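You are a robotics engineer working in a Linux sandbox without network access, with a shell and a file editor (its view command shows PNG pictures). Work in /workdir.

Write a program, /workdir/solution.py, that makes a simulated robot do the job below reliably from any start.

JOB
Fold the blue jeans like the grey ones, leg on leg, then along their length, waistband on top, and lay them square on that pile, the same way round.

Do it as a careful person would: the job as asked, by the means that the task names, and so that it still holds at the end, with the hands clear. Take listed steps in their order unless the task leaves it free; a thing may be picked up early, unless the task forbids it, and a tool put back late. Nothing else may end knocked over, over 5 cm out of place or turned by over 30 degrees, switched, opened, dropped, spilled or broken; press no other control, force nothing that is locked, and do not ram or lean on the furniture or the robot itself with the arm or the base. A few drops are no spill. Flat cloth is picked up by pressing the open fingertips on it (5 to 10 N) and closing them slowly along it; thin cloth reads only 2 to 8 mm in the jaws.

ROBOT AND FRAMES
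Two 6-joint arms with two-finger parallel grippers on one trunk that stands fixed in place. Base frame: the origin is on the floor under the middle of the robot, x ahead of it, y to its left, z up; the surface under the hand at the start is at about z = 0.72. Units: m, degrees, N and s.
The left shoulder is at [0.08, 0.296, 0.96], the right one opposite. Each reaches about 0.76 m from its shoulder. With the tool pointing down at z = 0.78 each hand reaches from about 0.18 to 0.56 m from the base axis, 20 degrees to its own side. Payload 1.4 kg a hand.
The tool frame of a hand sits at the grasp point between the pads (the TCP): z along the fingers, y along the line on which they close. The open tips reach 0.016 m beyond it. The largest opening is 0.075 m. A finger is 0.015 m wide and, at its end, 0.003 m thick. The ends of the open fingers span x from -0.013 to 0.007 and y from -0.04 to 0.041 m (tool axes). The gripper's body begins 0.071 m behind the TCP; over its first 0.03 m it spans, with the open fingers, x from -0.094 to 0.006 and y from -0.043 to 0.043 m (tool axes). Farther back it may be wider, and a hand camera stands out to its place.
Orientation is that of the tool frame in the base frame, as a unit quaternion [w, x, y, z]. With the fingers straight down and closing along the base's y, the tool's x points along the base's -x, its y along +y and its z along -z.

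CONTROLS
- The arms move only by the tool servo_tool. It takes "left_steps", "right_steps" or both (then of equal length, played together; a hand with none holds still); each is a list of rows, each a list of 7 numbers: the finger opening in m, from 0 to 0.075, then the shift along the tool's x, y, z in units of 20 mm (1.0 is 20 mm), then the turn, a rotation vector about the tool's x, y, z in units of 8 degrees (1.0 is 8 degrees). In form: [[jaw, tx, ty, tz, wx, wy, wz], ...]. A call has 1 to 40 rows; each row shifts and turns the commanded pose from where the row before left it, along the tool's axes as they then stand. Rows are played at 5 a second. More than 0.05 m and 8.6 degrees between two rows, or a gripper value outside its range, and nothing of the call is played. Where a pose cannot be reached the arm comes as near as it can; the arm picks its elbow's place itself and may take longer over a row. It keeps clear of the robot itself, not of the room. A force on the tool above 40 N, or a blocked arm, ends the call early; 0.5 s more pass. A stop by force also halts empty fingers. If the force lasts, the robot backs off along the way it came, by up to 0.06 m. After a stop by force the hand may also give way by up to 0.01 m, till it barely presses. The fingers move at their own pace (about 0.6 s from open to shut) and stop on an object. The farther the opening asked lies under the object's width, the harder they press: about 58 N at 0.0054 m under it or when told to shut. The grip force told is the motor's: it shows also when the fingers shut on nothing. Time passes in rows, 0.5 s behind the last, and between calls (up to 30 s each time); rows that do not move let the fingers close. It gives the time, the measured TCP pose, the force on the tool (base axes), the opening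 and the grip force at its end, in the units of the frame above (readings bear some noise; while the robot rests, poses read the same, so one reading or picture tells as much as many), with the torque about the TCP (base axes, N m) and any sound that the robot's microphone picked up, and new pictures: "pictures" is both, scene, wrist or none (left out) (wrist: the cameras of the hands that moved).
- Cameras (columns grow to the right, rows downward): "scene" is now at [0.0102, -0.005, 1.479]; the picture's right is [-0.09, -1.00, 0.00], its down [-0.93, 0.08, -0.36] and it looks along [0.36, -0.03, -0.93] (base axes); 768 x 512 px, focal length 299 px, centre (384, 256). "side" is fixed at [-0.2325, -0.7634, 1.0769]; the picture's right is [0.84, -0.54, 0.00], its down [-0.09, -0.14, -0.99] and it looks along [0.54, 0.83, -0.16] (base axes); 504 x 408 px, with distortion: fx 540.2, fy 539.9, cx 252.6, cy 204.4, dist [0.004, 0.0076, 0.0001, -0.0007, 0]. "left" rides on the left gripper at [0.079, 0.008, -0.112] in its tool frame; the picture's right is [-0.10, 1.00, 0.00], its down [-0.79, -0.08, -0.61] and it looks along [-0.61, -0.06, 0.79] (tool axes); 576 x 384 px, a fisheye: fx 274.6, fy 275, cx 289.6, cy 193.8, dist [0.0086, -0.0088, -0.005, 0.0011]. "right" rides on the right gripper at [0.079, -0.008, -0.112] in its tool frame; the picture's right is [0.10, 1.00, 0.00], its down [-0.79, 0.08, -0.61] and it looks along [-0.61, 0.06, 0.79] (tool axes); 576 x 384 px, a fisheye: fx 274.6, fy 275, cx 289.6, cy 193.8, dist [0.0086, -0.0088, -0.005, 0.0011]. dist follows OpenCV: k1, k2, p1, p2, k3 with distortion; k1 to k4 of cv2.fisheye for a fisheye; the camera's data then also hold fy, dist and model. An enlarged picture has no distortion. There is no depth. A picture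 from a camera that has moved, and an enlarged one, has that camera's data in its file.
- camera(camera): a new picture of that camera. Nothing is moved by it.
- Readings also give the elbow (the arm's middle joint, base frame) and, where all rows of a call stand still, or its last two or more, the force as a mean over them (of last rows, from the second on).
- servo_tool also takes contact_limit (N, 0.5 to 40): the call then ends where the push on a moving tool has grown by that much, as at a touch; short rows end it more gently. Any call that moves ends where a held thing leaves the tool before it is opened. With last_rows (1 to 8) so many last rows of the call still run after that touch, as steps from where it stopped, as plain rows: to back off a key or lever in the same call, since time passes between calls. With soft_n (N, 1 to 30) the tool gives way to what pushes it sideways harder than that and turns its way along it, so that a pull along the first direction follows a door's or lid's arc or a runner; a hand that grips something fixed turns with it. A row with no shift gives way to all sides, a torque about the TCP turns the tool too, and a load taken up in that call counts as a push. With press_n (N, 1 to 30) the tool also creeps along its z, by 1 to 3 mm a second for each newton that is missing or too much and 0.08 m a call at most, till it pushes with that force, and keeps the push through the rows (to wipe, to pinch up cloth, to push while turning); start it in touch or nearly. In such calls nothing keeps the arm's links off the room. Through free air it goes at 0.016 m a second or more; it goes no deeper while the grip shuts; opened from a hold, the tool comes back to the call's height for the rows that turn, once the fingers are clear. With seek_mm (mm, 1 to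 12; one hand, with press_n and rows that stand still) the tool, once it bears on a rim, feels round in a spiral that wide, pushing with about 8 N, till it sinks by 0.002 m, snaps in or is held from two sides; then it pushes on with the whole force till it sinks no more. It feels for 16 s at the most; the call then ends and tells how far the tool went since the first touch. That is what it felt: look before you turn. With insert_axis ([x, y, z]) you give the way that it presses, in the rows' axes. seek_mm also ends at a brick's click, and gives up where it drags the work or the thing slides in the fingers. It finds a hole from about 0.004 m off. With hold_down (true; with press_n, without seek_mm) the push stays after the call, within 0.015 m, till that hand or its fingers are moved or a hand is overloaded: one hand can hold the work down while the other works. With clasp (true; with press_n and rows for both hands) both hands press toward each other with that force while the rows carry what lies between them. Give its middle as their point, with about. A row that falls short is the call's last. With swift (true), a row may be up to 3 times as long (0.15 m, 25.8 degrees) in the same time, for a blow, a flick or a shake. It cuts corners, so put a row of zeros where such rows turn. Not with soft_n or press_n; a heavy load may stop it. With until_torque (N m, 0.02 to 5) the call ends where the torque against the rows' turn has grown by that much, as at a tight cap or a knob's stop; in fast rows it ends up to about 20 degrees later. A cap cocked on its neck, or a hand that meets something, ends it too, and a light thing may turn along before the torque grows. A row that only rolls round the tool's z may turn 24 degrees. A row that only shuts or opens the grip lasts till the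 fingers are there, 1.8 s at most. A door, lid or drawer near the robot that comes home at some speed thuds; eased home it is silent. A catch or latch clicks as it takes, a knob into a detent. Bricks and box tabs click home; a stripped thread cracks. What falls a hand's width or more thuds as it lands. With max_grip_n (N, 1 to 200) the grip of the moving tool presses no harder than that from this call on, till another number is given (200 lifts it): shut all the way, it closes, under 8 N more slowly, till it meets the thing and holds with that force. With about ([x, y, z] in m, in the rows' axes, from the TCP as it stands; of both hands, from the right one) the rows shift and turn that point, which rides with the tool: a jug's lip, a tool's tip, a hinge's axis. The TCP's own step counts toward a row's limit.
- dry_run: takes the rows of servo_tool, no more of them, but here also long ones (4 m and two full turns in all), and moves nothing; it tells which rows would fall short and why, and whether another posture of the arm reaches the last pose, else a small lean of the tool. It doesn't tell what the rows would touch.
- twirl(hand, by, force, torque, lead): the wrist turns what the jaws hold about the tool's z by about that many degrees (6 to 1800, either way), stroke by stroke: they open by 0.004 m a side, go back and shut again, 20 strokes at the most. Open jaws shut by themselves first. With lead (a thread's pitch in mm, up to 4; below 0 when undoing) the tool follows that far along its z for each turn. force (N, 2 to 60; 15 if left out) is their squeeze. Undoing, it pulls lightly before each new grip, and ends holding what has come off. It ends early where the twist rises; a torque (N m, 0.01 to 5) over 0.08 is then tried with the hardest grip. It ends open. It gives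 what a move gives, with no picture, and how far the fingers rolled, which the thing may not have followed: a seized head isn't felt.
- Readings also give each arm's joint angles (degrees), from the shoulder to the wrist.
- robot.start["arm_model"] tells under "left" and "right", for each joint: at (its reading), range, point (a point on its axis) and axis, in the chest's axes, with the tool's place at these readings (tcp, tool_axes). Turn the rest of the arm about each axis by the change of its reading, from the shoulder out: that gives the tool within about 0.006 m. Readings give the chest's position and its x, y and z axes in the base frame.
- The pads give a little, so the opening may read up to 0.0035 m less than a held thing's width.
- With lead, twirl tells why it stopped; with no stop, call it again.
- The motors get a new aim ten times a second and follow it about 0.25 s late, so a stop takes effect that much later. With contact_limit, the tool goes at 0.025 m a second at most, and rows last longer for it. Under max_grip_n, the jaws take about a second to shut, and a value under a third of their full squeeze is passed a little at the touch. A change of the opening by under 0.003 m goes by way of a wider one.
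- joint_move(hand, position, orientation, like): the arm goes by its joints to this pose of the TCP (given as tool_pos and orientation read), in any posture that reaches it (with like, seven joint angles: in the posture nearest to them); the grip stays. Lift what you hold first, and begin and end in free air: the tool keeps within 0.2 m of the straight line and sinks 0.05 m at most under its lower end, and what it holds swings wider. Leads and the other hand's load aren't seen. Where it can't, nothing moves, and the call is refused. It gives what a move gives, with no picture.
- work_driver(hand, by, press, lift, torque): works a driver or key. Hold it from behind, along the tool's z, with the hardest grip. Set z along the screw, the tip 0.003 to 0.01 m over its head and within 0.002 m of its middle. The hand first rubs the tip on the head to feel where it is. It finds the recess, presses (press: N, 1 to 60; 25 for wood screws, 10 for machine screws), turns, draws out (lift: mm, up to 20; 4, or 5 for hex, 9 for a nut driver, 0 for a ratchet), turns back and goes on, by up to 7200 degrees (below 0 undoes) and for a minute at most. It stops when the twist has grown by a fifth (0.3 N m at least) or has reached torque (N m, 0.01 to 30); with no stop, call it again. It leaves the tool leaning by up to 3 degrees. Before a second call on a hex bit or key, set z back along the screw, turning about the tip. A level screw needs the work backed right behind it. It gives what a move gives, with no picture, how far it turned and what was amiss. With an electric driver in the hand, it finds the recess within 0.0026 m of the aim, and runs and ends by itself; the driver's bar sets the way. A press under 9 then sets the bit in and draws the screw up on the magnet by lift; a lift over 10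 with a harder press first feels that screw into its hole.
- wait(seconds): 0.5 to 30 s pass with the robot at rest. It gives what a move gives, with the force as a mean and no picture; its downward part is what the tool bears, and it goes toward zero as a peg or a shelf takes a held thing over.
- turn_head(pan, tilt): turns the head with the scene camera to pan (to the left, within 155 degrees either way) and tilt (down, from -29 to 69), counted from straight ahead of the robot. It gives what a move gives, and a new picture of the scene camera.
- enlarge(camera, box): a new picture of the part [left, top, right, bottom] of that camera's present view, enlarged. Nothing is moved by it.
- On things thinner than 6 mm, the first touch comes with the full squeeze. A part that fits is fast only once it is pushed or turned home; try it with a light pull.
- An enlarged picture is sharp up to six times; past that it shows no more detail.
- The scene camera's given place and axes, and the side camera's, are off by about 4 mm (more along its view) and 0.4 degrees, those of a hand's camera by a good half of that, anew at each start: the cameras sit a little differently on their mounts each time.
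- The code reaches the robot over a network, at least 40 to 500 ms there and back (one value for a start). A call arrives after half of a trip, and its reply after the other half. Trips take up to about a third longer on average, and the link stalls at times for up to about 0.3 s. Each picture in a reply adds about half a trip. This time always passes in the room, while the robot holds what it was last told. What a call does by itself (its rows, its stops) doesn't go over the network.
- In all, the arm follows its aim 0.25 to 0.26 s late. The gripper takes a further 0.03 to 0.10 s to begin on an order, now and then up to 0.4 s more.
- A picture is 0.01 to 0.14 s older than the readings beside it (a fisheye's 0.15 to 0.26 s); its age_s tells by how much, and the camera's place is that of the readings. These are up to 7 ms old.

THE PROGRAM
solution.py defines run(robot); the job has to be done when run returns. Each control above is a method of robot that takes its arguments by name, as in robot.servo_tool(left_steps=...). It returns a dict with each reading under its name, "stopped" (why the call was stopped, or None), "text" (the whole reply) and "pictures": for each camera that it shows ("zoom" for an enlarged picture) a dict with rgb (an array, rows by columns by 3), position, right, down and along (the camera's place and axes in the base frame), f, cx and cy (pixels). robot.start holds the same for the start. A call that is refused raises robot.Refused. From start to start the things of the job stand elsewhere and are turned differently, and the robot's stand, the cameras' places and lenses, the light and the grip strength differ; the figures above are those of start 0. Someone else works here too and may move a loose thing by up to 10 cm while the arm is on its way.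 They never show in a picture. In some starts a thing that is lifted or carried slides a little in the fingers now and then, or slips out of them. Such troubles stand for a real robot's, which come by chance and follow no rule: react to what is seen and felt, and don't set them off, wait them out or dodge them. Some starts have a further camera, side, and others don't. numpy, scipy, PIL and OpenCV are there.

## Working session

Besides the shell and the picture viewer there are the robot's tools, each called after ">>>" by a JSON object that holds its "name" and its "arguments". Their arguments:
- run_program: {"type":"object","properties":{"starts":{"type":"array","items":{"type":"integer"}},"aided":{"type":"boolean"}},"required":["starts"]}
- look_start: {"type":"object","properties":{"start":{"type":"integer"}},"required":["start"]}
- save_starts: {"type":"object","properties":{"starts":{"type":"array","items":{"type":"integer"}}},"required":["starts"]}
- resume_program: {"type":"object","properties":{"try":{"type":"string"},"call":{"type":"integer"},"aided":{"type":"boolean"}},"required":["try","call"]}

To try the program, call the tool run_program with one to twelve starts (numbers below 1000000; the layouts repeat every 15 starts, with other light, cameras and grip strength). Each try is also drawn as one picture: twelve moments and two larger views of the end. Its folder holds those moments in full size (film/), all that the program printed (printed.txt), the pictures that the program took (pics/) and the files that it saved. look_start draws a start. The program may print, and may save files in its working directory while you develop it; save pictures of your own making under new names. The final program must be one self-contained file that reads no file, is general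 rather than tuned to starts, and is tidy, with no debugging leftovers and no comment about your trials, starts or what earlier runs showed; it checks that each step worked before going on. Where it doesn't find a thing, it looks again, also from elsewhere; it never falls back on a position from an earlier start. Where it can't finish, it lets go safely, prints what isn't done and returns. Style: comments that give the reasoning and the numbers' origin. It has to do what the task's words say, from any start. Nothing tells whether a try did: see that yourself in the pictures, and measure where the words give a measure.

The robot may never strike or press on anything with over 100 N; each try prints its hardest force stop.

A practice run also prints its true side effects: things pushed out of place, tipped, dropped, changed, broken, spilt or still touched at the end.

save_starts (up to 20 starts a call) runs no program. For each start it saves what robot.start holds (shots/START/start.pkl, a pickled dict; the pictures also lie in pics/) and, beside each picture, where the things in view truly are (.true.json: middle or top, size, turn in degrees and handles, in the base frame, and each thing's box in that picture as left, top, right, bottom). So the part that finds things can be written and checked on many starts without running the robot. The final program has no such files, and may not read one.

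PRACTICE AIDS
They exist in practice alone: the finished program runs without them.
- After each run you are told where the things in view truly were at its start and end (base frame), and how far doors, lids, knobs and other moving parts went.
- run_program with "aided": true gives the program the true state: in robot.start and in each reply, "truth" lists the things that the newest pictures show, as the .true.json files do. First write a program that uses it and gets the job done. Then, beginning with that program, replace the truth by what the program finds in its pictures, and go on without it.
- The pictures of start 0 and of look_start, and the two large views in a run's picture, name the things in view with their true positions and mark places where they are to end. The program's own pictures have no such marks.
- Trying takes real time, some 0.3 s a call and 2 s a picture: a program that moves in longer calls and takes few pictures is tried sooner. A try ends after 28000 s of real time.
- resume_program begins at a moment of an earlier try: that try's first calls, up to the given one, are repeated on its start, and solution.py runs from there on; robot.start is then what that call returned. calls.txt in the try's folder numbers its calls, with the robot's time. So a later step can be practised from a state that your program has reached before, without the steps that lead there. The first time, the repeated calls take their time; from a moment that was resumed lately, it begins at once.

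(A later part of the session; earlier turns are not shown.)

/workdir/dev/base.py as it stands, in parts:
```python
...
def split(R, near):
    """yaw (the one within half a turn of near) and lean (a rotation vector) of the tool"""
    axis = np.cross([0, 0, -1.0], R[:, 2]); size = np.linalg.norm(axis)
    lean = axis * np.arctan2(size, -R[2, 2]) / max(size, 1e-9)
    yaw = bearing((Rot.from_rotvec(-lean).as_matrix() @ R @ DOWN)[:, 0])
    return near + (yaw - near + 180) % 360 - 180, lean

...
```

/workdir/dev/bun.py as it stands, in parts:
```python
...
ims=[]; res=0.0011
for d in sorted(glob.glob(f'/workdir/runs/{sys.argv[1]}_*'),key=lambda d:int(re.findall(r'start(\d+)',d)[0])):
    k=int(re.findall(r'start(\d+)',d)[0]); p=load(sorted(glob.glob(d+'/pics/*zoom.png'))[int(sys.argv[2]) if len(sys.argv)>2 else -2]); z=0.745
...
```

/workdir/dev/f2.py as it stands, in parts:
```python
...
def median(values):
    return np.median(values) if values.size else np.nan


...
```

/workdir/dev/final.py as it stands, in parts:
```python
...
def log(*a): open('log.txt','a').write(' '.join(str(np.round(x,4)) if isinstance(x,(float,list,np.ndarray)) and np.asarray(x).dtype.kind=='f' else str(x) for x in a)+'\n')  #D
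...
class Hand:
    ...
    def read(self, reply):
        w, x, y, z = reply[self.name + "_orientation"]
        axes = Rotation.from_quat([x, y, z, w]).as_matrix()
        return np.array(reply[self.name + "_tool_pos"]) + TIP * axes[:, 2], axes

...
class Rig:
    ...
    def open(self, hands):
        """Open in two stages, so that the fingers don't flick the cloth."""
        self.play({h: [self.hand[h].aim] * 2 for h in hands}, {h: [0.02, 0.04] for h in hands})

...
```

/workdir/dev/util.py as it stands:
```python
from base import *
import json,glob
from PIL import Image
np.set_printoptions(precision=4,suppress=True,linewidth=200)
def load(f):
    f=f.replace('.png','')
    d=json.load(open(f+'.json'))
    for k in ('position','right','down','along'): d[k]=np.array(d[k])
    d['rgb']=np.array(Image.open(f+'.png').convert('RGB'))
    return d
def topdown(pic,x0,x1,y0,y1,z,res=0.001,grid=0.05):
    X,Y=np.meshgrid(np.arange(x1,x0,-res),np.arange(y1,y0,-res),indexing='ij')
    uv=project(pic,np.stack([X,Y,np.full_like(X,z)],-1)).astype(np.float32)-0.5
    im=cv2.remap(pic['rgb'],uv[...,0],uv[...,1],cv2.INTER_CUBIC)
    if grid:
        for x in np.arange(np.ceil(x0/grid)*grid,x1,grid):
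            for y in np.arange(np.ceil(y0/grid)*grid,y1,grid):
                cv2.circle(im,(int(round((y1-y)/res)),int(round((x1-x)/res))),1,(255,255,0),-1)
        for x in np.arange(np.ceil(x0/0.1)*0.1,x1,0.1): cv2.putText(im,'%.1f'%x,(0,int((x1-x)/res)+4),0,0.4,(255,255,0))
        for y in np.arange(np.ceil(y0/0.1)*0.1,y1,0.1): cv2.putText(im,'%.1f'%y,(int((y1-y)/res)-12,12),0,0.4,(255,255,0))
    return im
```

View /workdir/pics/m1.png

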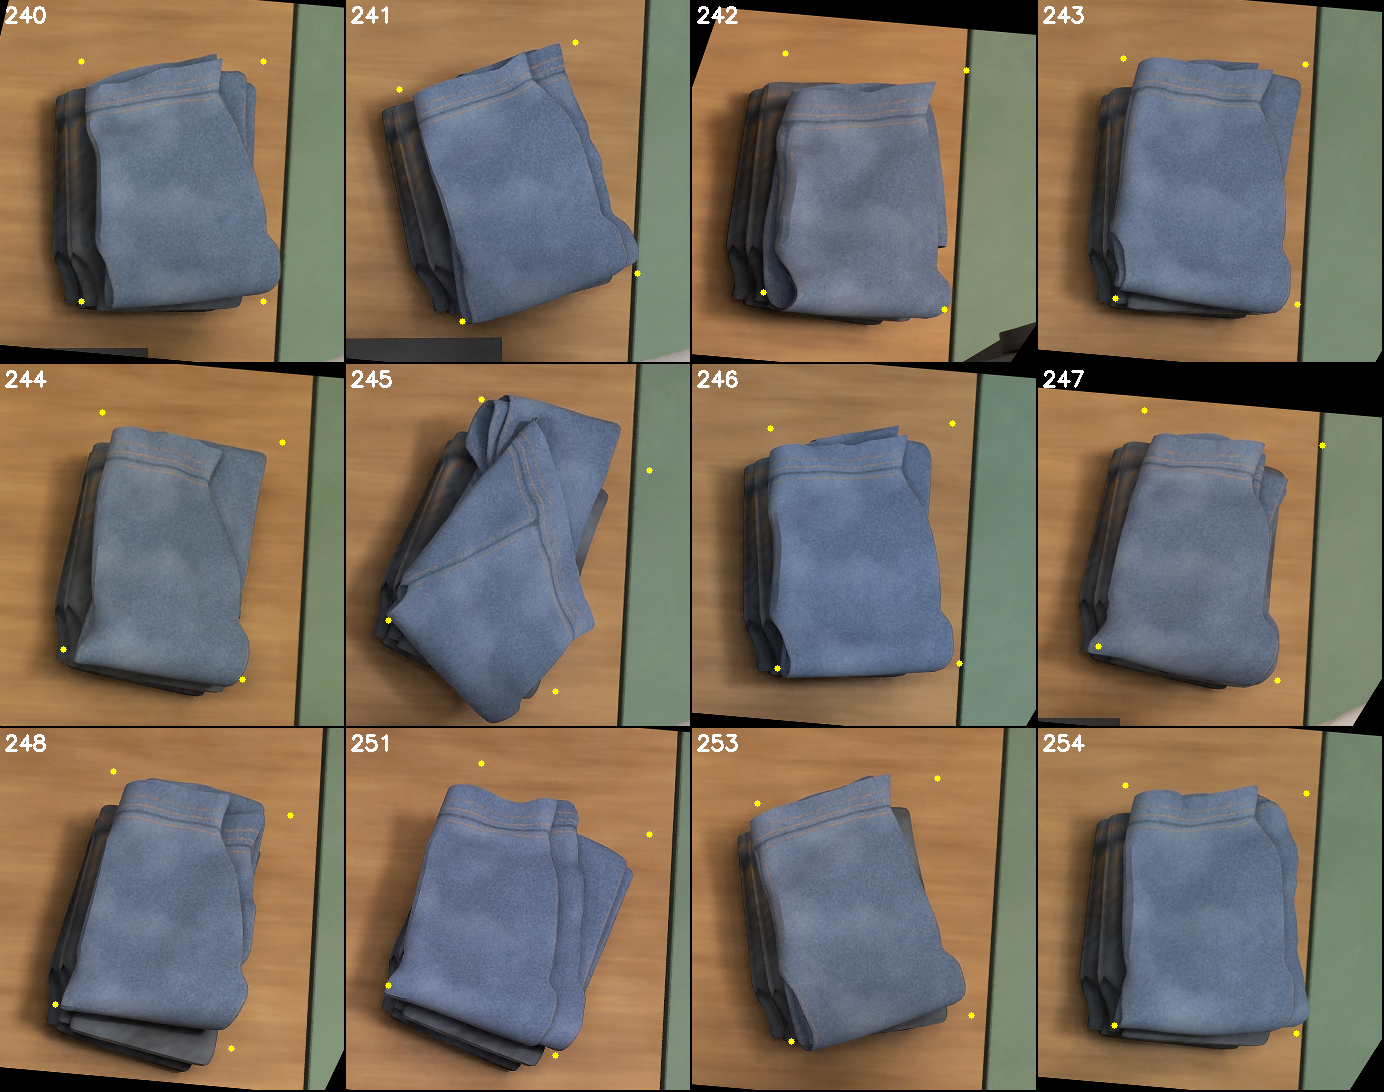

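View /workdir/pics/m.png

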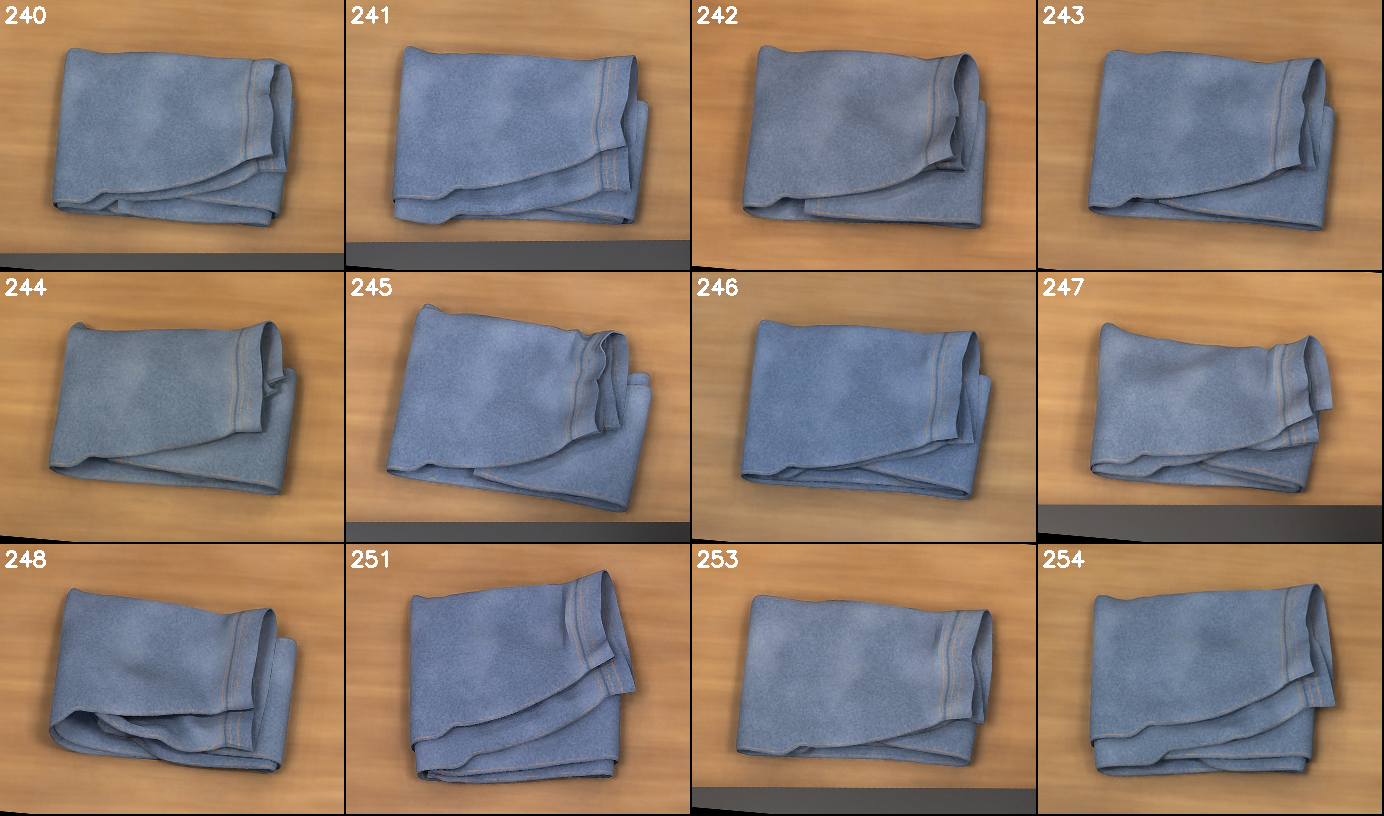

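```bash
cd /workdir/dev; for s in 245 253; do grep -B4 -A5 TEXT ../runs/037_start$s/log.txt | cut -c1-140; echo; done; tail -25 ../runs/037_start245/log.txt | cut -c1-140; grep -n -i -B2 -A2 "stop" ../runs/037_start245/calls.txt ../runs/037_start253/calls.txt | cut -c1-260; head -c 600 ../runs/037_start253/calls.txt; ls ../runs/037_start245/pics/*.png | xargs -n1 basename | tr '\n' ' '
```

```text
  settle l [-0.0035] F [-0.7  1.3  7.4] trim 0.2
  w ['left'] [0.0061] t 151.7
  extra 0.188 head -96.8 room 0.066
  settle r [-0.001] F [-4.7  0.7 17.7] trim 0.0
   TEXT ['stopped in row 3 (right hand): the force on the tool passed its limit at 40 N (the readings are from after the stop); the commande
  w ['right'] [0.0018] t 162.6
  MISS ['right']
  settle r [-0.0005] F [ 0.6  2.1 11.2] trim 0.0
  w ['right'] [0.0031] t 173.0
  extra -0.008 head -94.5 room 0.066

pile [ 0.3745 -0.4858  0.    ] 8.1301 0.2664 [-0.1965 -0.0286]
  settle r [-0.0385] F [-1.2 -1.7 13.7] trim 0.0
  settle r [-0.0115] F [-0.8 -0.5 15. ] trim 0.0
  settle r [-0.0025] F [-2.1 -1.1 14.3] trim 0.0
   TEXT ['stopped in row 2 (right hand): the force on the tool passed its limit at 40 N (the readings are from after the stop); the commande
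  w ['right'] [0.0134] t 142.6
  near far 0.2197 0.3944 flip 180 hang 0.2209 aside -0.008
  bared 0.0
  misfit [-0.0085 -0.0026  0.    ] -10.7364 t 162.1
  misfit [-0.0007 -0.0007  0.    ] -5.4539 t 173.8

  settle l [-0.008] F [2.2 0.7 7.2] trim 0.0
  settle l [-0.0035] F [-0.7  1.3  7.4] trim 0.2
  w ['left'] [0.0061] t 151.7
  extra 0.188 head -96.8 room 0.066
  settle r [-0.001] F [-4.7  0.7 17.7] trim 0.0
   TEXT ['stopped in row 3 (right hand): the force on the tool passed its limit at 40 N (the readings are from after the stop); the commande
  w ['right'] [0.0018] t 162.6
  MISS ['right']
  settle r [-0.0005] F [ 0.6  2.1 11.2] trim 0.0
  w ['right'] [0.0031] t 173.0
  extra -0.008 head -94.5 room 0.066
  pull 0.025 [[15.0, 0.02]]
bundle 0.2791 0.0521 0.1997 -98.5873
  band [0.0079 0.0075 0.0249]
pile [ 0.3744 -0.5761  0.    ] -22.9887 0.2631 [-0.1154  0.0602]
  settle r [-0.0095] F [ 1.3 -1.1 10. ] trim 0.0
  settle r [-0.001] F [ 0.9 -2.4  9.3] trim 0.0
  w ['right'] [0.0129] t 226.9
  near far 0.2252 0.4159 flip 0 hang 0.2206 aside -0.008
  bared 0.0
  misfit [-0.0347  0.0074  0.    ] -12.3743 t 243.3
  misfit [-0.0223 -0.0006  0.    ] -12.3992 t 256.3
  misfit [-0.0129 -0.0063  0.    ] -11.9354 t 269.3
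final [ 0.0029 -0.0019  0.    ] 3.5972
  band [0.     0.0008 0.0053]
1 4.4 s servo_tool
2 5.5 s turn_head
3 5.7 s camera
4 5.9 s camera
5 8.3 s servo_tool
6 11.1 s servo_tool
7 13.1 s servo_tool
8 14.8 s servo_tool
9 16.8 s servo_tool
10 19.6 s servo_tool
11 21.2 s servo_tool
12 22.4 s servo_tool
13 23.6 s servo_tool
14 25.6 s servo_tool
15 27.1 s servo_tool
16 29.2 s servo_tool
17 32.1 s servo_tool
18 33.6 s servo_tool
19 33.7 s camera
20 36.0 s servo_tool
21 40.4 s servo_tool
22 42.6 s servo_tool
23 44.0 s servo_tool
24 45.0 s servo_tool
25 47.6 s servo_tool
26 52.6 s servo_tool
27 52.7 s camera
28 52.9 s enlarge
29 53.0 s camera
30 55.4 s servo_tool
31 57.4 000_left.png 000_right.png 000_scene.png 000_side.png 002_scene.png 003_scene.png 004_scene.png 008_left.png 008_right.png 010_left.png 010_right.png 017_left.png 020_left.png 024_scene.png 035_scene.png 036_zoom.png 043_scene.png 044_zoom.png 051_scene.png 052_zoom.png 059_scene.png 060_scene.png 063_left.png 070_left.png 072_left.png 078_right.png 084_right.png 092_scene.png 094_scene.png 099_scene.png 100_zoom.png 101_scene.png 104_right.png 106_right.png 111_scene.png 112_scene.png 115_scene.png 118_scene.png 121_scene.png 122_zoom.png 
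```

View /workdir/runs/037_start245/film.png

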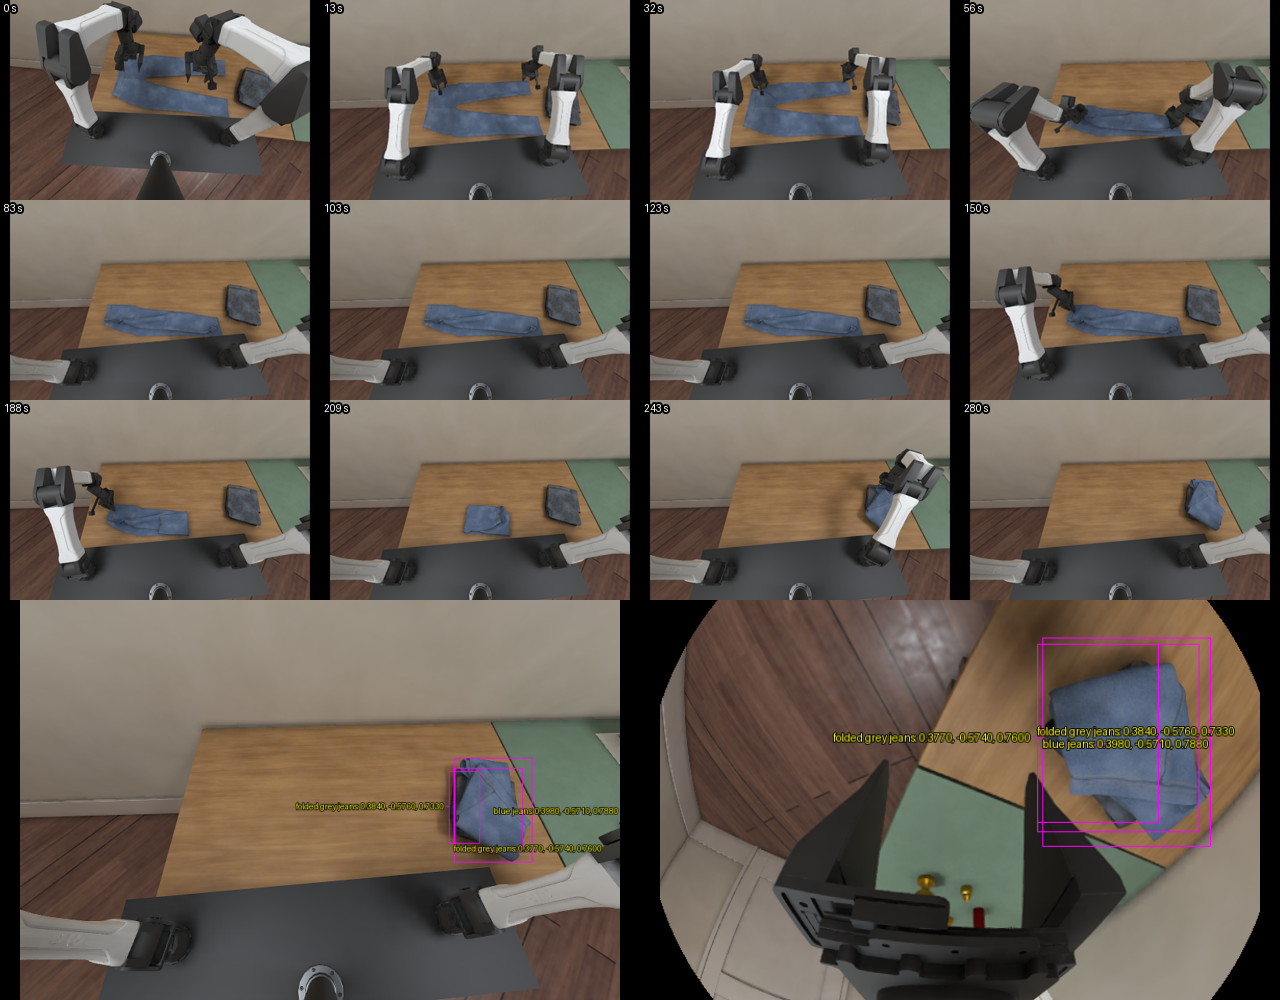

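```bash
cd /workdir/dev; python3 - <<'E'
import re,glob
for d in sorted(glob.glob('/workdir/runs/037_*')):
    out=[];cur=[];st=0
    for l in open(d+'/log.txt'):
        if l.startswith('strip'): st=1
        if not st: continue
        m=re.match(r'  settle (.) \[(.*?)\] F \[(.*?)\] trim (.*)',l)
        if m: F=[float(x) for x in m[3].split()]; cur.append('%d:%.0f/%.0f%s'%(float(m[2])*1000,F[0],F[2],'' if abs(float(m[4]))<1 else 't%.0f'%float(m[4])))
        if l.startswith('  w '): out.append(l[6].upper()+' '+' '.join(cur)+' ='+re.findall(r'\[(0\.\d*)',l)[0][3:]); cur=[]
        if 'near far' in l: out.append(l.strip()[9:32])
    print(d[-3:],' | '.join(out))
E
cat wp.py | head -30
```

```text
240 L -2:2/6 =038 | L -11:-1/8 -1:-2/6 =048 | R 4:-1/6 =036 | R -15:1/9 -1:1/8 =145 | 0.2292 0.4132 flip 180 
241 L -19:-1/7 -3:-1/8 =053 | R -1:0/5 =049 | R -13:0/16 0:-1/12 =145 | 0.2154 0.3994 flip 180 
242 L -9:0/8 -3:-3/8 =047 | R 22:2/6 -1:2/8 =02 | R -9:-1/8 -2:-2/8 =024 | R 0:1/9 =024 | R -6:-0/8t1 0:-1/9t1 =041 | R -10:0/8 -2:1/10 =139 | 0.3256 0.5149 flip 180 
243 L 8:0/6 4:4/6 =061 | R -2:-1/7 =028 | R -8:0/8 -3:2/9 =045 | R -11:2/8 -6:2/8 -2:-2/8 =14 | 0.3001 0.4846 flip 0 ha
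244 L -2:0/6 =085 | R -3:2/7 =025 | R -12:2/9 -3:0/9 =041 | R -7:-0/8 -1:1/8 =128 | 0.2459 0.4165 flip 0 ha
245 L 1:2/6 =038 | L -8:2/7 -3:-1/7 =061 | R -1:-5/18 =018 | R 0:1/11 =031 | R -9:1/10 -1:1/9 =129 | 0.2252 0.4159 flip 0 ha
246 L -6:1/7 -1:1/7 =06 | R 11:0/6 5:0/5 2:1/6t1 =025 | R -9:1/6t1 -3:-0/7t2 =061 | R -22:0/13 -4:-0/11 =132 | 0.2758 0.4573 flip 180 
247 L -7:-0/8 0:1/7 =059 | R 0:-2/7 =068 | R -9:2/9 -3:-1/8 =145 | 0.2157 0.3731 flip 0 ha
248 L -11:-2/6 -2:1/5 =065 | R 5:0/8 4:-1/6 =049 | R 19:1/8 -10:2/9 -1:2/8 =128 | 0.3217 0.4985 flip 0 ha
251 L 4:2/7 =044 | R -5:-2/12 =029 | R -5:-3/19 -3:-5/17 =024 | R -8:-0/10 -4:0/10 =038 | R -26:2/7 -8:1/7 -1:-0/9 =141 | 0.2748 0.4899 flip 0 ha
253 L -8:-1/9 -2:-2/9 =06 | R 5:1/3 1:-1/2 =024 | R -4:0/2t2 =036 | R -38:-1/14 -11:-1/15 -2:-2/14 =134 | 0.2197 0.3944 flip 180 
254 L 2:0/6 =048 | R -7:-1/6 -2:-0/7 =031 | R -21:2/9 1:-0/8 =13 | 0.2948 0.4948 flip 180 
# wp.py run start:hand .. : the pleat pictures of that hand, before the first zoom
from util import *
import sys
rows=[]; n=7
for a in sys.argv[2:]:
    s,h=a.split(':')
    fs=sorted(glob.glob(f'/workdir/runs/{sys.argv[1]}_start{s}/pics/*.png')); z=[i for i,f in enumerate(fs) if f.endswith('zoom.png')][0]
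    ims=[np.array(Image.open(f).convert('RGB'))[80:240,175:400] for f in fs[4:z] if f.endswith(h+'.png')][1:n+1]
    ims=[np.ascontiguousarray(a) for a in ims]; cv2.putText(ims[0],a,(4,20),0,0.6,(255,255,255),2)
    rows.append(np.hstack(ims+[ims[0]*0]*(n-len(ims))))
Image.fromarray(np.vstack(rows)).save('/workdir/pics/m.png')
```

```bash
cd /workdir/dev; python3 - <<'E'
from util import *
ims=[]
for s,n in ((245,(-4,-2,-1)),(253,(-3,-2,-1))):
    fs=sorted(glob.glob(f'/workdir/runs/037_start{s}/pics/*right.png')); row=[]
    for i in n:
        p=load(fs[i]); print(s,fs[i][-13:],p['position'],p['along']); row.append(cv2.resize(p['rgb'],None,fx=0.8,fy=0.8))
    ims.append(np.hstack(row))
Image.fromarray(np.vstack(ims)).save('/workdir/pics/m.png')
E
```

```text
245 078_right.png [ 0.2027 -0.41    0.8867] [ 0.2904  0.1388 -0.9468]
245 104_right.png [ 0.195  -0.2331  0.8535] [ 0.629   0.2192 -0.7459]
245 106_right.png [ 0.197  -0.2259  0.8532] [ 0.63    0.217  -0.7458]
253 080_right.png [ 0.3643 -0.166   0.8481] [-0.5654  0.4722 -0.6762]
253 082_right.png [ 0.3673 -0.1363  0.85  ] [-0.5863  0.4249 -0.6897]
253 084_right.png [ 0.3676 -0.1265  0.8508] [-0.5908  0.41   -0.6949]
```

View /workdir/pics/m.png

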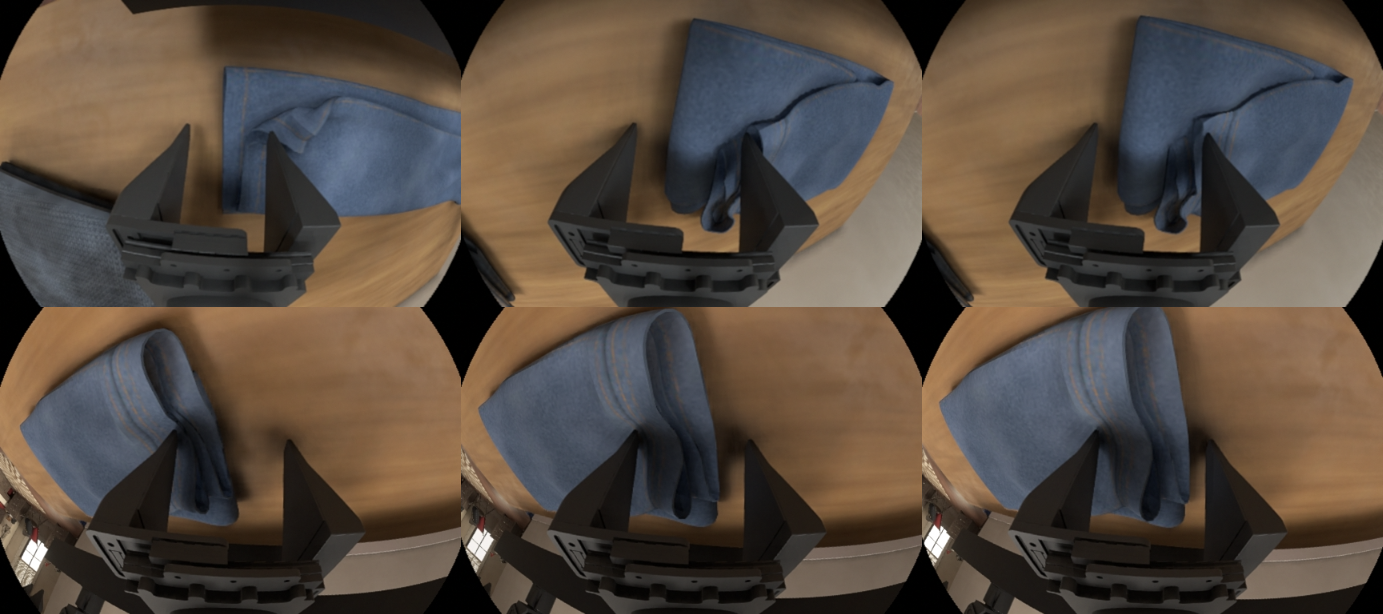

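```bash
cd /workdir/dev; cat > hem.py <<'E'
from util import *
import sys,re
ims=[]
for d in sorted(glob.glob(f'/workdir/runs/{sys.argv[1]}_*')):
    L=open(d+'/log.txt').read().split('\n'); fs=sorted(glob.glob(d+'/pics/*right.png'))[1:]; n=0; st=0
    for l in L:
        if l.startswith('  settle r'): n+=1
        if l.startswith('  extra'): st=1
        if st and l.startswith("  w ['right']"): w=re.findall(r'\[(0\.\d*)',l)[0]; break
    a=np.ascontiguousarray(load(fs[n-1])['rgb'][50:290,120:460]); a=np.clip(a*(110/np.median(a)),0,255).astype(np.uint8); cv2.putText(a,d[-3:]+' '+w,(4,20),0,0.6,(255,255,255),2); ims.append(a)
while len(ims)%4: ims.append(ims[0]*0)
Image.fromarray(np.vstack([np.hstack(ims[i:i+4]) for i in range(0,len(ims),4)])).save('/workdir/pics/m.png')
E
python3 hem.py 037; for r in 027 032; do for d in ../runs/${r}_*; do sed -n '/extra/,/^carry/p' $d/log.txt | grep "  w " | sed -E 's/.*\] \[(0\.[0-9]*)\] \[[0-9.]*\]$/\1/' | tr '\n' ','; echo -n ' '; done; echo; done
```

```text
0.0046, 0.0055, 0.0045, 0.0068, 0.0056, 0.0061, 0.0046, 0.0046, 0.0019,0.0023,0.0027, 0.004, 0.0058, 0.002,0.0036, 
0.0063, 0.006, 0.0023,0.0024,0.0019,0.0028, 0.005, 0.0034, 0.0041, 0.0033, 0.0064, 0.0069,0.0091, 0.0017,0.0024,0.0055, 0.0023,0.0024,0.0033, 0.0036, 
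```

View /workdir/pics/m.png

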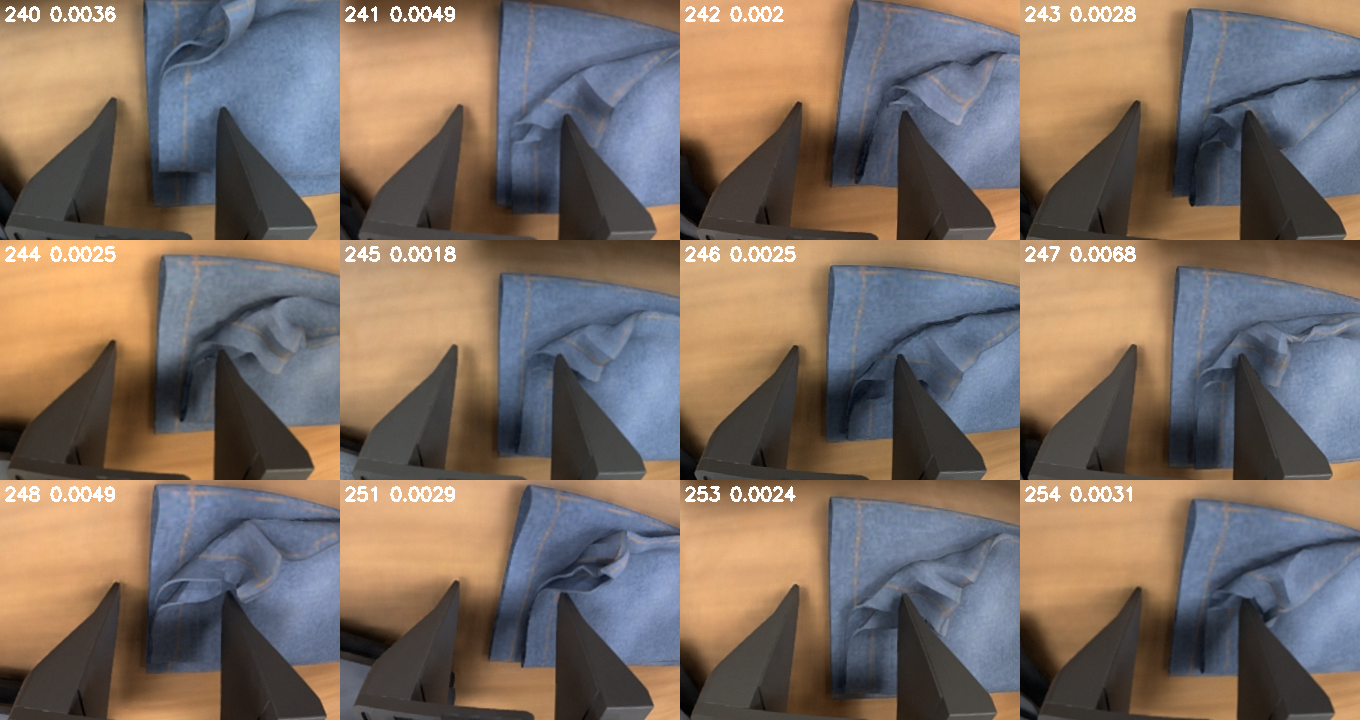

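```bash
cd /workdir/dev; cat mf.sh; wc -l f1.py f2.py f3.py f4.py; cat f1.py
```

```text
#!/bin/bash
# mf.sh [clean]
cd /workdir/dev; cat f1.py f2.py f3.py f4.py > final.py
if [ "$1" = clean ]; then grep -v '  #D$' final.py > ../solution.py; else cp final.py ../solution.py; fi; python3 -m py_compile ../solution.py
  353 f1.py
  281 f2.py
  321 f3.py
  252 f4.py
 1207 total
"""Fold the blue jeans like the grey pairs and lay them square on their pile.

The jeans lie across the table in front of the robot, waist to the left, the pile beyond the hems.
1. Both hands pinch the far outer seam and lay that leg on the near one. An edge that stays turned
   back is stroked out.
2. The right hand folds the hems in and the left hand folds the waist over them. That gives thirds,
   as long as the grey pairs, with the waistband on top.
3. The right hand takes the bundle at the waistband, where one grip holds all its layers, lets it
   hang and drapes it onto the pile, with the waistband over the grey one.
Each step is measured in a picture before the next begins. Units are m, degrees and N, in the base
frame. A pose is a pair: the point between the fingertips, and the tool's axes as a matrix.
"""
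import cv2
import numpy as np
from scipy.spatial.transform import Rotation

HANDS = ("left", "right")
SIDE = {"left": 1, "right": -1}
TABLE = 0.72  # the work surface, as the task gives it
TIP = 0.016  # the fingertips reach this far beyond the TCP
JAW = 0.075  # the largest opening
TRIES = 3


    """A step went wrong in a way that a fresh look and another go may put right."""


class Stuck(Exception):
    """The job can't be finished."""


def log(*a): open('log.txt','a').write(' '.join(str(np.round(x,4)) if isinstance(x,(float,list,np.ndarray)) and np.asarray(x).dtype.kind=='f' else str(x) for x in a)+'\n')  #D
np.set_printoptions(precision=4, suppress=True, linewidth=200)  #D
# ---------------------------------------------------------------------------------------- geometry

def vec(*values):
    return np.array(values, float)


def up(z):
    return vec(0, 0, z)


def level(v):
    return v * vec(1, 1, 0)


def heading(degrees):
    """The level unit vector that points so far left of straight ahead."""
    return vec(np.cos(np.radians(degrees)), np.sin(np.radians(degrees)), 0)


def bearing(v):
    return np.degrees(np.arctan2(v[1], v[0]))


def turned(axes, about, degrees):
    return Rotation.from_rotvec(about * np.radians(degrees)).as_matrix() @ axes


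def downward(yaw):
    """Fingers straight down, turned by yaw; at 0 they close along y and the camera faces ahead."""
    return turned(np.diag([-1.0, 1.0, -1.0]), up(1), yaw)


def leaned(axes, degrees, toward):
    """The axes with the fingertips swung toward a heading."""
    return turned(axes, heading(toward - 90), degrees)


def yaw_and_lean(axes, near):
    """Split axes into the yaw that lies within half a turn of near, and a lean (rotation vector)."""
    about = np.cross(up(-1), axes[:, 2])
    size = np.linalg.norm(about)
    lean = about * np.arctan2(size, -axes[2, 2]) / max(size, 1e-9)
    yaw = bearing(-(Rotation.from_rotvec(-lean).as_matrix() @ axes)[:, 0])
    return near + (yaw - near + 180) % 360 - 180, lean


def turn_between(a, b):
    return Rotation.from_matrix(b @ a.T).as_rotvec()


def blend(a, b, share):
    return Rotation.from_rotvec(turn_between(a, b) * share).as_matrix() @ a


# ---------------------------------------------------------------------------------------- the arms

class Arm:
    """Kinematics from the robot's own arm model."""

    JOINTS = [0, 1, 3, 4, 5, 6]  # the third of the seven readings is no joint: it is always 0
    ELBOW = 42  # the least bend of the elbow; a straighter arm can't correct along its length

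    def __init__(self, start, hand):
        model = start["arm_model"][hand]
        chest, frame = np.array(start["chest position"]), np.array(start["chest axes"])
        self.rest = np.array(model["at"])[self.JOINTS]
        self.low, self.high = np.array(model["range"], float)[self.JOINTS].T
        self.points = np.array(model["point"])[self.JOINTS] @ frame + chest
        self.hinges = np.array(model["axis"])[self.JOINTS] @ frame
        self.hinges /= np.linalg.norm(self.hinges, axis=1)[:, None]
        self.tcp = np.array(model["tcp"]) @ frame + chest
        self.axes = Rotation.from_matrix((np.array(model["tool_axes"]) @ frame).T).as_matrix()
        self.foot = level(self.points[0])  # under the upright first joint
        self.sense = self.hinges[0, 2]  # +1 where that joint counts to the left

    def azimuth(self, point):
        return bearing(point - self.foot)

    def forward(self, q):
        """The fingertips' place, the tool's axes, and the 6 x 6 Jacobian at the fingertips."""
        turns = Rotation.from_rotvec(self.hinges * np.radians(q - self.rest)[:, None]).as_matrix()
        frame, shift, points, hinges = np.eye(3), np.zeros(3), [], []
        for turn, point, hinge in zip(turns, self.points, self.hinges):
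            points.append(frame @ point + shift)
            hinges.append(frame @ hinge)
            shift = shift + frame @ (point - turn @ point)
            frame = frame @ turn
        axes = frame @ self.axes
        tip = frame @ self.tcp + shift + TIP * axes[:, 2]
        return tip, axes, np.hstack([np.cross(hinges, tip - np.array(points)), hinges]).T

    def inverse(self, tip, axes, q=None, elbow=ELBOW):
        """Joint angles for a pose, and the degrees by which the tool's axes fall short of it.

        Without q the search begins elbow up and leaves the wrist's roll free, so that the caller
        sees how far past its range it would have to go.
        """
        low, high = self.low + 4, self.high - 4  # room for the lead that Hand adds
        low[2] = elbow
        if q is None:
            azimuth = self.azimuth(tip)
            roll = azimuth - yaw_and_lean(axes, azimuth)[0]
            q = vec(azimuth * self.sense, 30, 90, 50, 90, roll * self.sense)
            low[5], high[5] = -270, 270
        q = np.clip(q, low, high)
        weight = vec(1, 1, 1, 0.03, 0.03, 0.03)  # the place comes first: a radian counts as 3 cm
        for _ in range(60):
            place, now, jacobian = self.forward(q)
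            error = np.r_[tip - place, turn_between(now, axes)]
            free = np.ones(6, bool)
            for _ in range(4):  # damped least squares, leaving out the joints at their stops
                rows = weight[:, None] * jacobian * free
                step = np.linalg.solve(rows.T @ rows + 1e-5 * np.eye(6), rows.T @ (weight * error))
                stopped = ((q <= low) & (step < 0)) | ((q >= high) & (step > 0))
                if not stopped.any():
                    break
                free &= ~stopped
            size = np.degrees(np.abs(step).max())
            if size < 0.01:
                break
            q = np.clip(q + np.degrees(step) * min(1, 15 / size), low, high)
        return q, np.degrees(np.linalg.norm(error[3:]))

    def reach(self, tip, axes, toward=None, most=44, elbow=55):
        """The axes leaned no more than the arm needs to get there, and the degrees still missing."""
        if abs(tip[1]) < 0.5 and tip[2] < 0.85:
            # The gripper's body has to stay clear of the robot's platform at the table's near
            # edge: close to it, lean the body away, a degree for 2 mm. The body is deeper than wide.
            clear = 0.28 if abs(axes[1, 1]) > 0.8 else 0.255
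            axes = leaned(axes, np.clip((tip[0] - clear) / 0.002, -25, 0), 0)
        for lean in range(0, most + 1, 2):
            tried = leaned(axes, lean, self.azimuth(tip) if toward is None else toward)
            q, short = self.inverse(tip, tried, elbow=elbow)
            if short < 1:
                break
        over = q[5] - np.clip(q[5], self.low[5] + 4, self.high[5] - 4)
        return turned(tried, tried[:, 2], -over * self.sense), abs(over) + 90 * (short >= 1)

    def pose(self, tip, axes, *args, **kwargs):
        return tip, self.reach(tip, axes, *args, **kwargs)[0]


class Hand:
    """Turns poses into rows for servo_tool, allowing for the soft joints."""

    # Each joint is a spring with friction. It stops short of its command by friction over
    # stiffness (degrees), and a push needs a further lead of torque over stiffness (N m / rad).
    FRICTION = vec(0.35, 1.35, 1.0, 1.2, 0.6, 1.0)
    STIFFNESS = vec(80, 80, 80, 20, 10, 10)

    def __init__(self, start, name):
        self.name, self.arm = name, Arm(start, name)
        self.jaw = min(start[name + "_gripper_width"], JAW)
        self.restart(start)

    def read(self, reply):
        w, x, y, z = reply[self.name + "_orientation"]
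        axes = Rotation.from_quat([x, y, z, w]).as_matrix()
        return np.array(reply[self.name + "_tool_pos"]) + TIP * axes[:, 2], axes

    def restart(self, reply):
        """At the start and after a stop, the robot counts rows from the measured pose."""
        self.aim = self.sent = self.read(reply)
        self.q = np.array(reply[self.name + "_joint angles"])[Arm.JOINTS]
        self.trail = np.zeros(6)

    def command(self, pose, push):
        """What to command so that the fingertips come to this pose and push down with this force."""
        q = self.arm.inverse(*pose, self.q)[0]
        self.trail = np.clip(self.trail + (q - self.q) / 0.3, -1, 1)  # friction turns with the joint
        self.q, self.aim = q, pose
        torque = -push * self.arm.forward(q)[2][2]
        lead = self.FRICTION * self.trail + np.degrees(torque / self.STIFFNESS)
        return self.arm.forward(np.clip(q + lead, self.arm.low + 1, self.arm.high - 1))[:2]

    def offset(self, pose):
        """From the last command to this one: the TCP's shift and the turn, in the tool's axes."""
        (tip, axes), (last_tip, last) = pose, self.sent
        shift = tip - TIP * axes[:, 2] - (last_tip - TIP * last[:, 2])
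        return shift @ last, np.degrees(turn_between(last, axes) @ last)

    def rows(self, pose, count):
        (tip, axes), rows = self.sent, []
        for share in np.arange(1, count + 1) / count:
            between = tip + (pose[0] - tip) * share, blend(axes, pose[1], share)
            shift, turn = self.offset(between)
            rows.append([float(self.jaw), *(shift / 0.02).tolist(), *(turn / 8).tolist()])
            self.sent = between
        return rows


class Rig:
    """Both arms and the head."""

    def __init__(self, robot):
        self.robot, self.reply = robot, robot.start
        self.hand = {h: Hand(robot.start, h) for h in HANDS}
        self.arm = {h: self.hand[h].arm for h in HANDS}
        self.parked, self.gaze = set(), None

    def tip(self, h):
        return self.hand[h].read(self.reply)[0]

    def width(self, h):
        return self.reply[h + "_gripper_width"]

    def holds(self, h):
        return self.hand[h].jaw == 0 and self.width(h) > 0.001  # half of the thinnest cloth

    def play(self, paths, jaws=None, pushes=None, pictures=None):
        """Play a pose, and if given an opening and a push, per row and hand. True if not stopped."""
        rows = {h: [] for h in paths}
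        for k, poses in enumerate(zip(*paths.values())):
            goals, count = {}, 1
            for h, pose in zip(paths, poses):
                hand = self.hand[h]
                hand.jaw = jaws[h][k] if jaws else hand.jaw
                goals[h] = hand.command(pose, pushes[h][k] if pushes else 0)
                shift, turn = map(np.linalg.norm, hand.offset(goals[h]))
                count = max(count, int(np.ceil(max(shift / 0.047, turn / 8.3))))  # a row's limits
            for h, goal in goals.items():
                rows[h] += self.hand[h].rows(goal, count)
        options = {"pictures": pictures} if pictures else {}
        for i in range(0, len(rows[h]), 40):
            steps = {h + "_steps": rows[h][i:i + 40] for h in rows}
            self.reply = self.robot.servo_tool(**steps, **options)
            short = [h for h in rows if self.reply["stopped"] or h + " hand out of reach" in self.reply["text"]]
            if short: log('   TEXT', str([l for l in self.reply['text'].split('\n') if 'stopped' in l or 'out of reach' in l])[:230])  #D
            for h in short:
                self.hand[h].restart(self.reply)
            if short:
                return False
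        return True

    def go(self, ways, step=0.035, rest=0, pictures=None):
        """Move hands together through their lists of poses, by step or 6.5 degrees a row at most.

        Yaw is counted from the arm's own azimuth, so the wrist never goes round by its stop.
        """
        marks, paths = {}, {h: [] for h in ways}
        for h, way in ways.items():
            poses = [self.hand[h].aim] + way
            marks[h] = np.array([np.r_[(tip, *yaw_and_lean(axes, self.arm[h].azimuth(tip)))] for tip, axes in poses])
        for k in range(len(way)):
            changes = {h: marks[h][k + 1] - marks[h][k] for h in ways}
            count = max(max(np.linalg.norm(c[:3]) / step, np.linalg.norm([c[3], *np.degrees(c[4:])]) / 6.5)
                        for c in changes.values())
            count = max(1, int(np.ceil(count - 1e-6)))
            for h in ways:
                for i in range(1, count + 1):
                    mark = marks[h][k] + changes[h] * i / count
                    paths[h].append((mark[:3], Rotation.from_rotvec(mark[4:]).as_matrix() @ downward(mark[3])))
        return self.play({h: path + path[-1:] * rest for h, path in paths.items()}, pictures=pictures)

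    def carry(self, ways, **options):
        """Go with cloth in the hands. After a stop, go on only if they all still hold it."""
        for _ in range(TRIES):
            arrived = self.go(ways, **options)
            if not all(map(self.holds, ways)):
                raise Again("the cloth slipped out of the fingers")
            if arrived:
                return
            h = next(iter(ways))
            passed = np.argmin([np.linalg.norm(tip - self.tip(h)) for tip, _ in ways[h]])
            ways = {h: way[min(passed + 1, len(way) - 1):] for h, way in ways.items()}
        raise Again("the arm was stopped on its way")

    def open(self, hands):
        """Open in two stages, so that the fingers don't flick the cloth."""
        self.play({h: [self.hand[h].aim] * 2 for h in hands}, {h: [0.02, 0.04] for h in hands})

    def let_go(self, hands=HANDS):
        """Lower what the hands hold to just over the pile's height, open them and lift them clear."""
        def at_height(h, limit, z):
            tip, axes = self.hand[h].aim
            return [self.arm[h].pose(level(tip) + up(limit(tip[2], z)), axes)]

        hands = [h for h in hands if h not in self.parked]
        if any(map(self.holds, hands)):
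            self.go({h: at_height(h, min, TABLE + 0.075) for h in hands if self.holds(h)}, step=0.02)
        if hands:
            self.open(hands)
            self.go({h: at_height(h, max, TABLE + 0.14) for h in hands}, step=0.02)

    @staticmethod
    def gate(h):
        """A pose high over the table's side, by which a hand leaves the work and comes back."""
        return vec(0.33, 0.45 * SIDE[h], 0.95), downward(30 * SIDE[h])

    def park(self, hands=HANDS):
        """Swing arms out beside the shoulders, where they hide neither the jeans nor the pile."""
        ways = {h: [self.gate(h), (vec(0.10, 0.58 * SIDE[h], 0.97), downward(75 * SIDE[h]))]
                for h in hands if h not in self.parked}
        if ways and not any(self.go(ways) for _ in range(TRIES)):
            raise Stuck("the arms can't get out of the camera's way")
        self.parked |= set(hands)

    def unpark(self, hands):
        ways = {h: [self.gate(h)] for h in hands if h in self.parked}
        self.parked -= set(hands)
        if ways:
            self.go(ways)

    def picture(self, gaze=None):
        if gaze in (None, self.gaze):
            return self.robot.camera(camera="scene")["pictures"]["scene"]
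        self.gaze = gaze
        self.robot.turn_head(pan=gaze[0], tilt=gaze[1])
        return self.picture()  # the turn's own picture may be older than the head's last motion

    def enlarge(self, view):
        """The jeans and 5 cm around them, sharp enough to show their stitches."""
        low, high = GRID[view.blue].min(0) - 0.05, GRID[view.blue].max(0) + 0.05
        corners = project(view.picture, [(x, y, TABLE + 0.02) for x in (low[0], high[0]) for y in (low[1], high[1])])
        size = np.array(view.picture["rgb"].shape[1::-1]) - 1
        box = np.r_[np.maximum(corners.min(0), 0), np.minimum(corners.max(0), size)]
        return self.robot.enlarge(camera="scene", box=box.astype(int).tolist())["pictures"]["zoom"]
```

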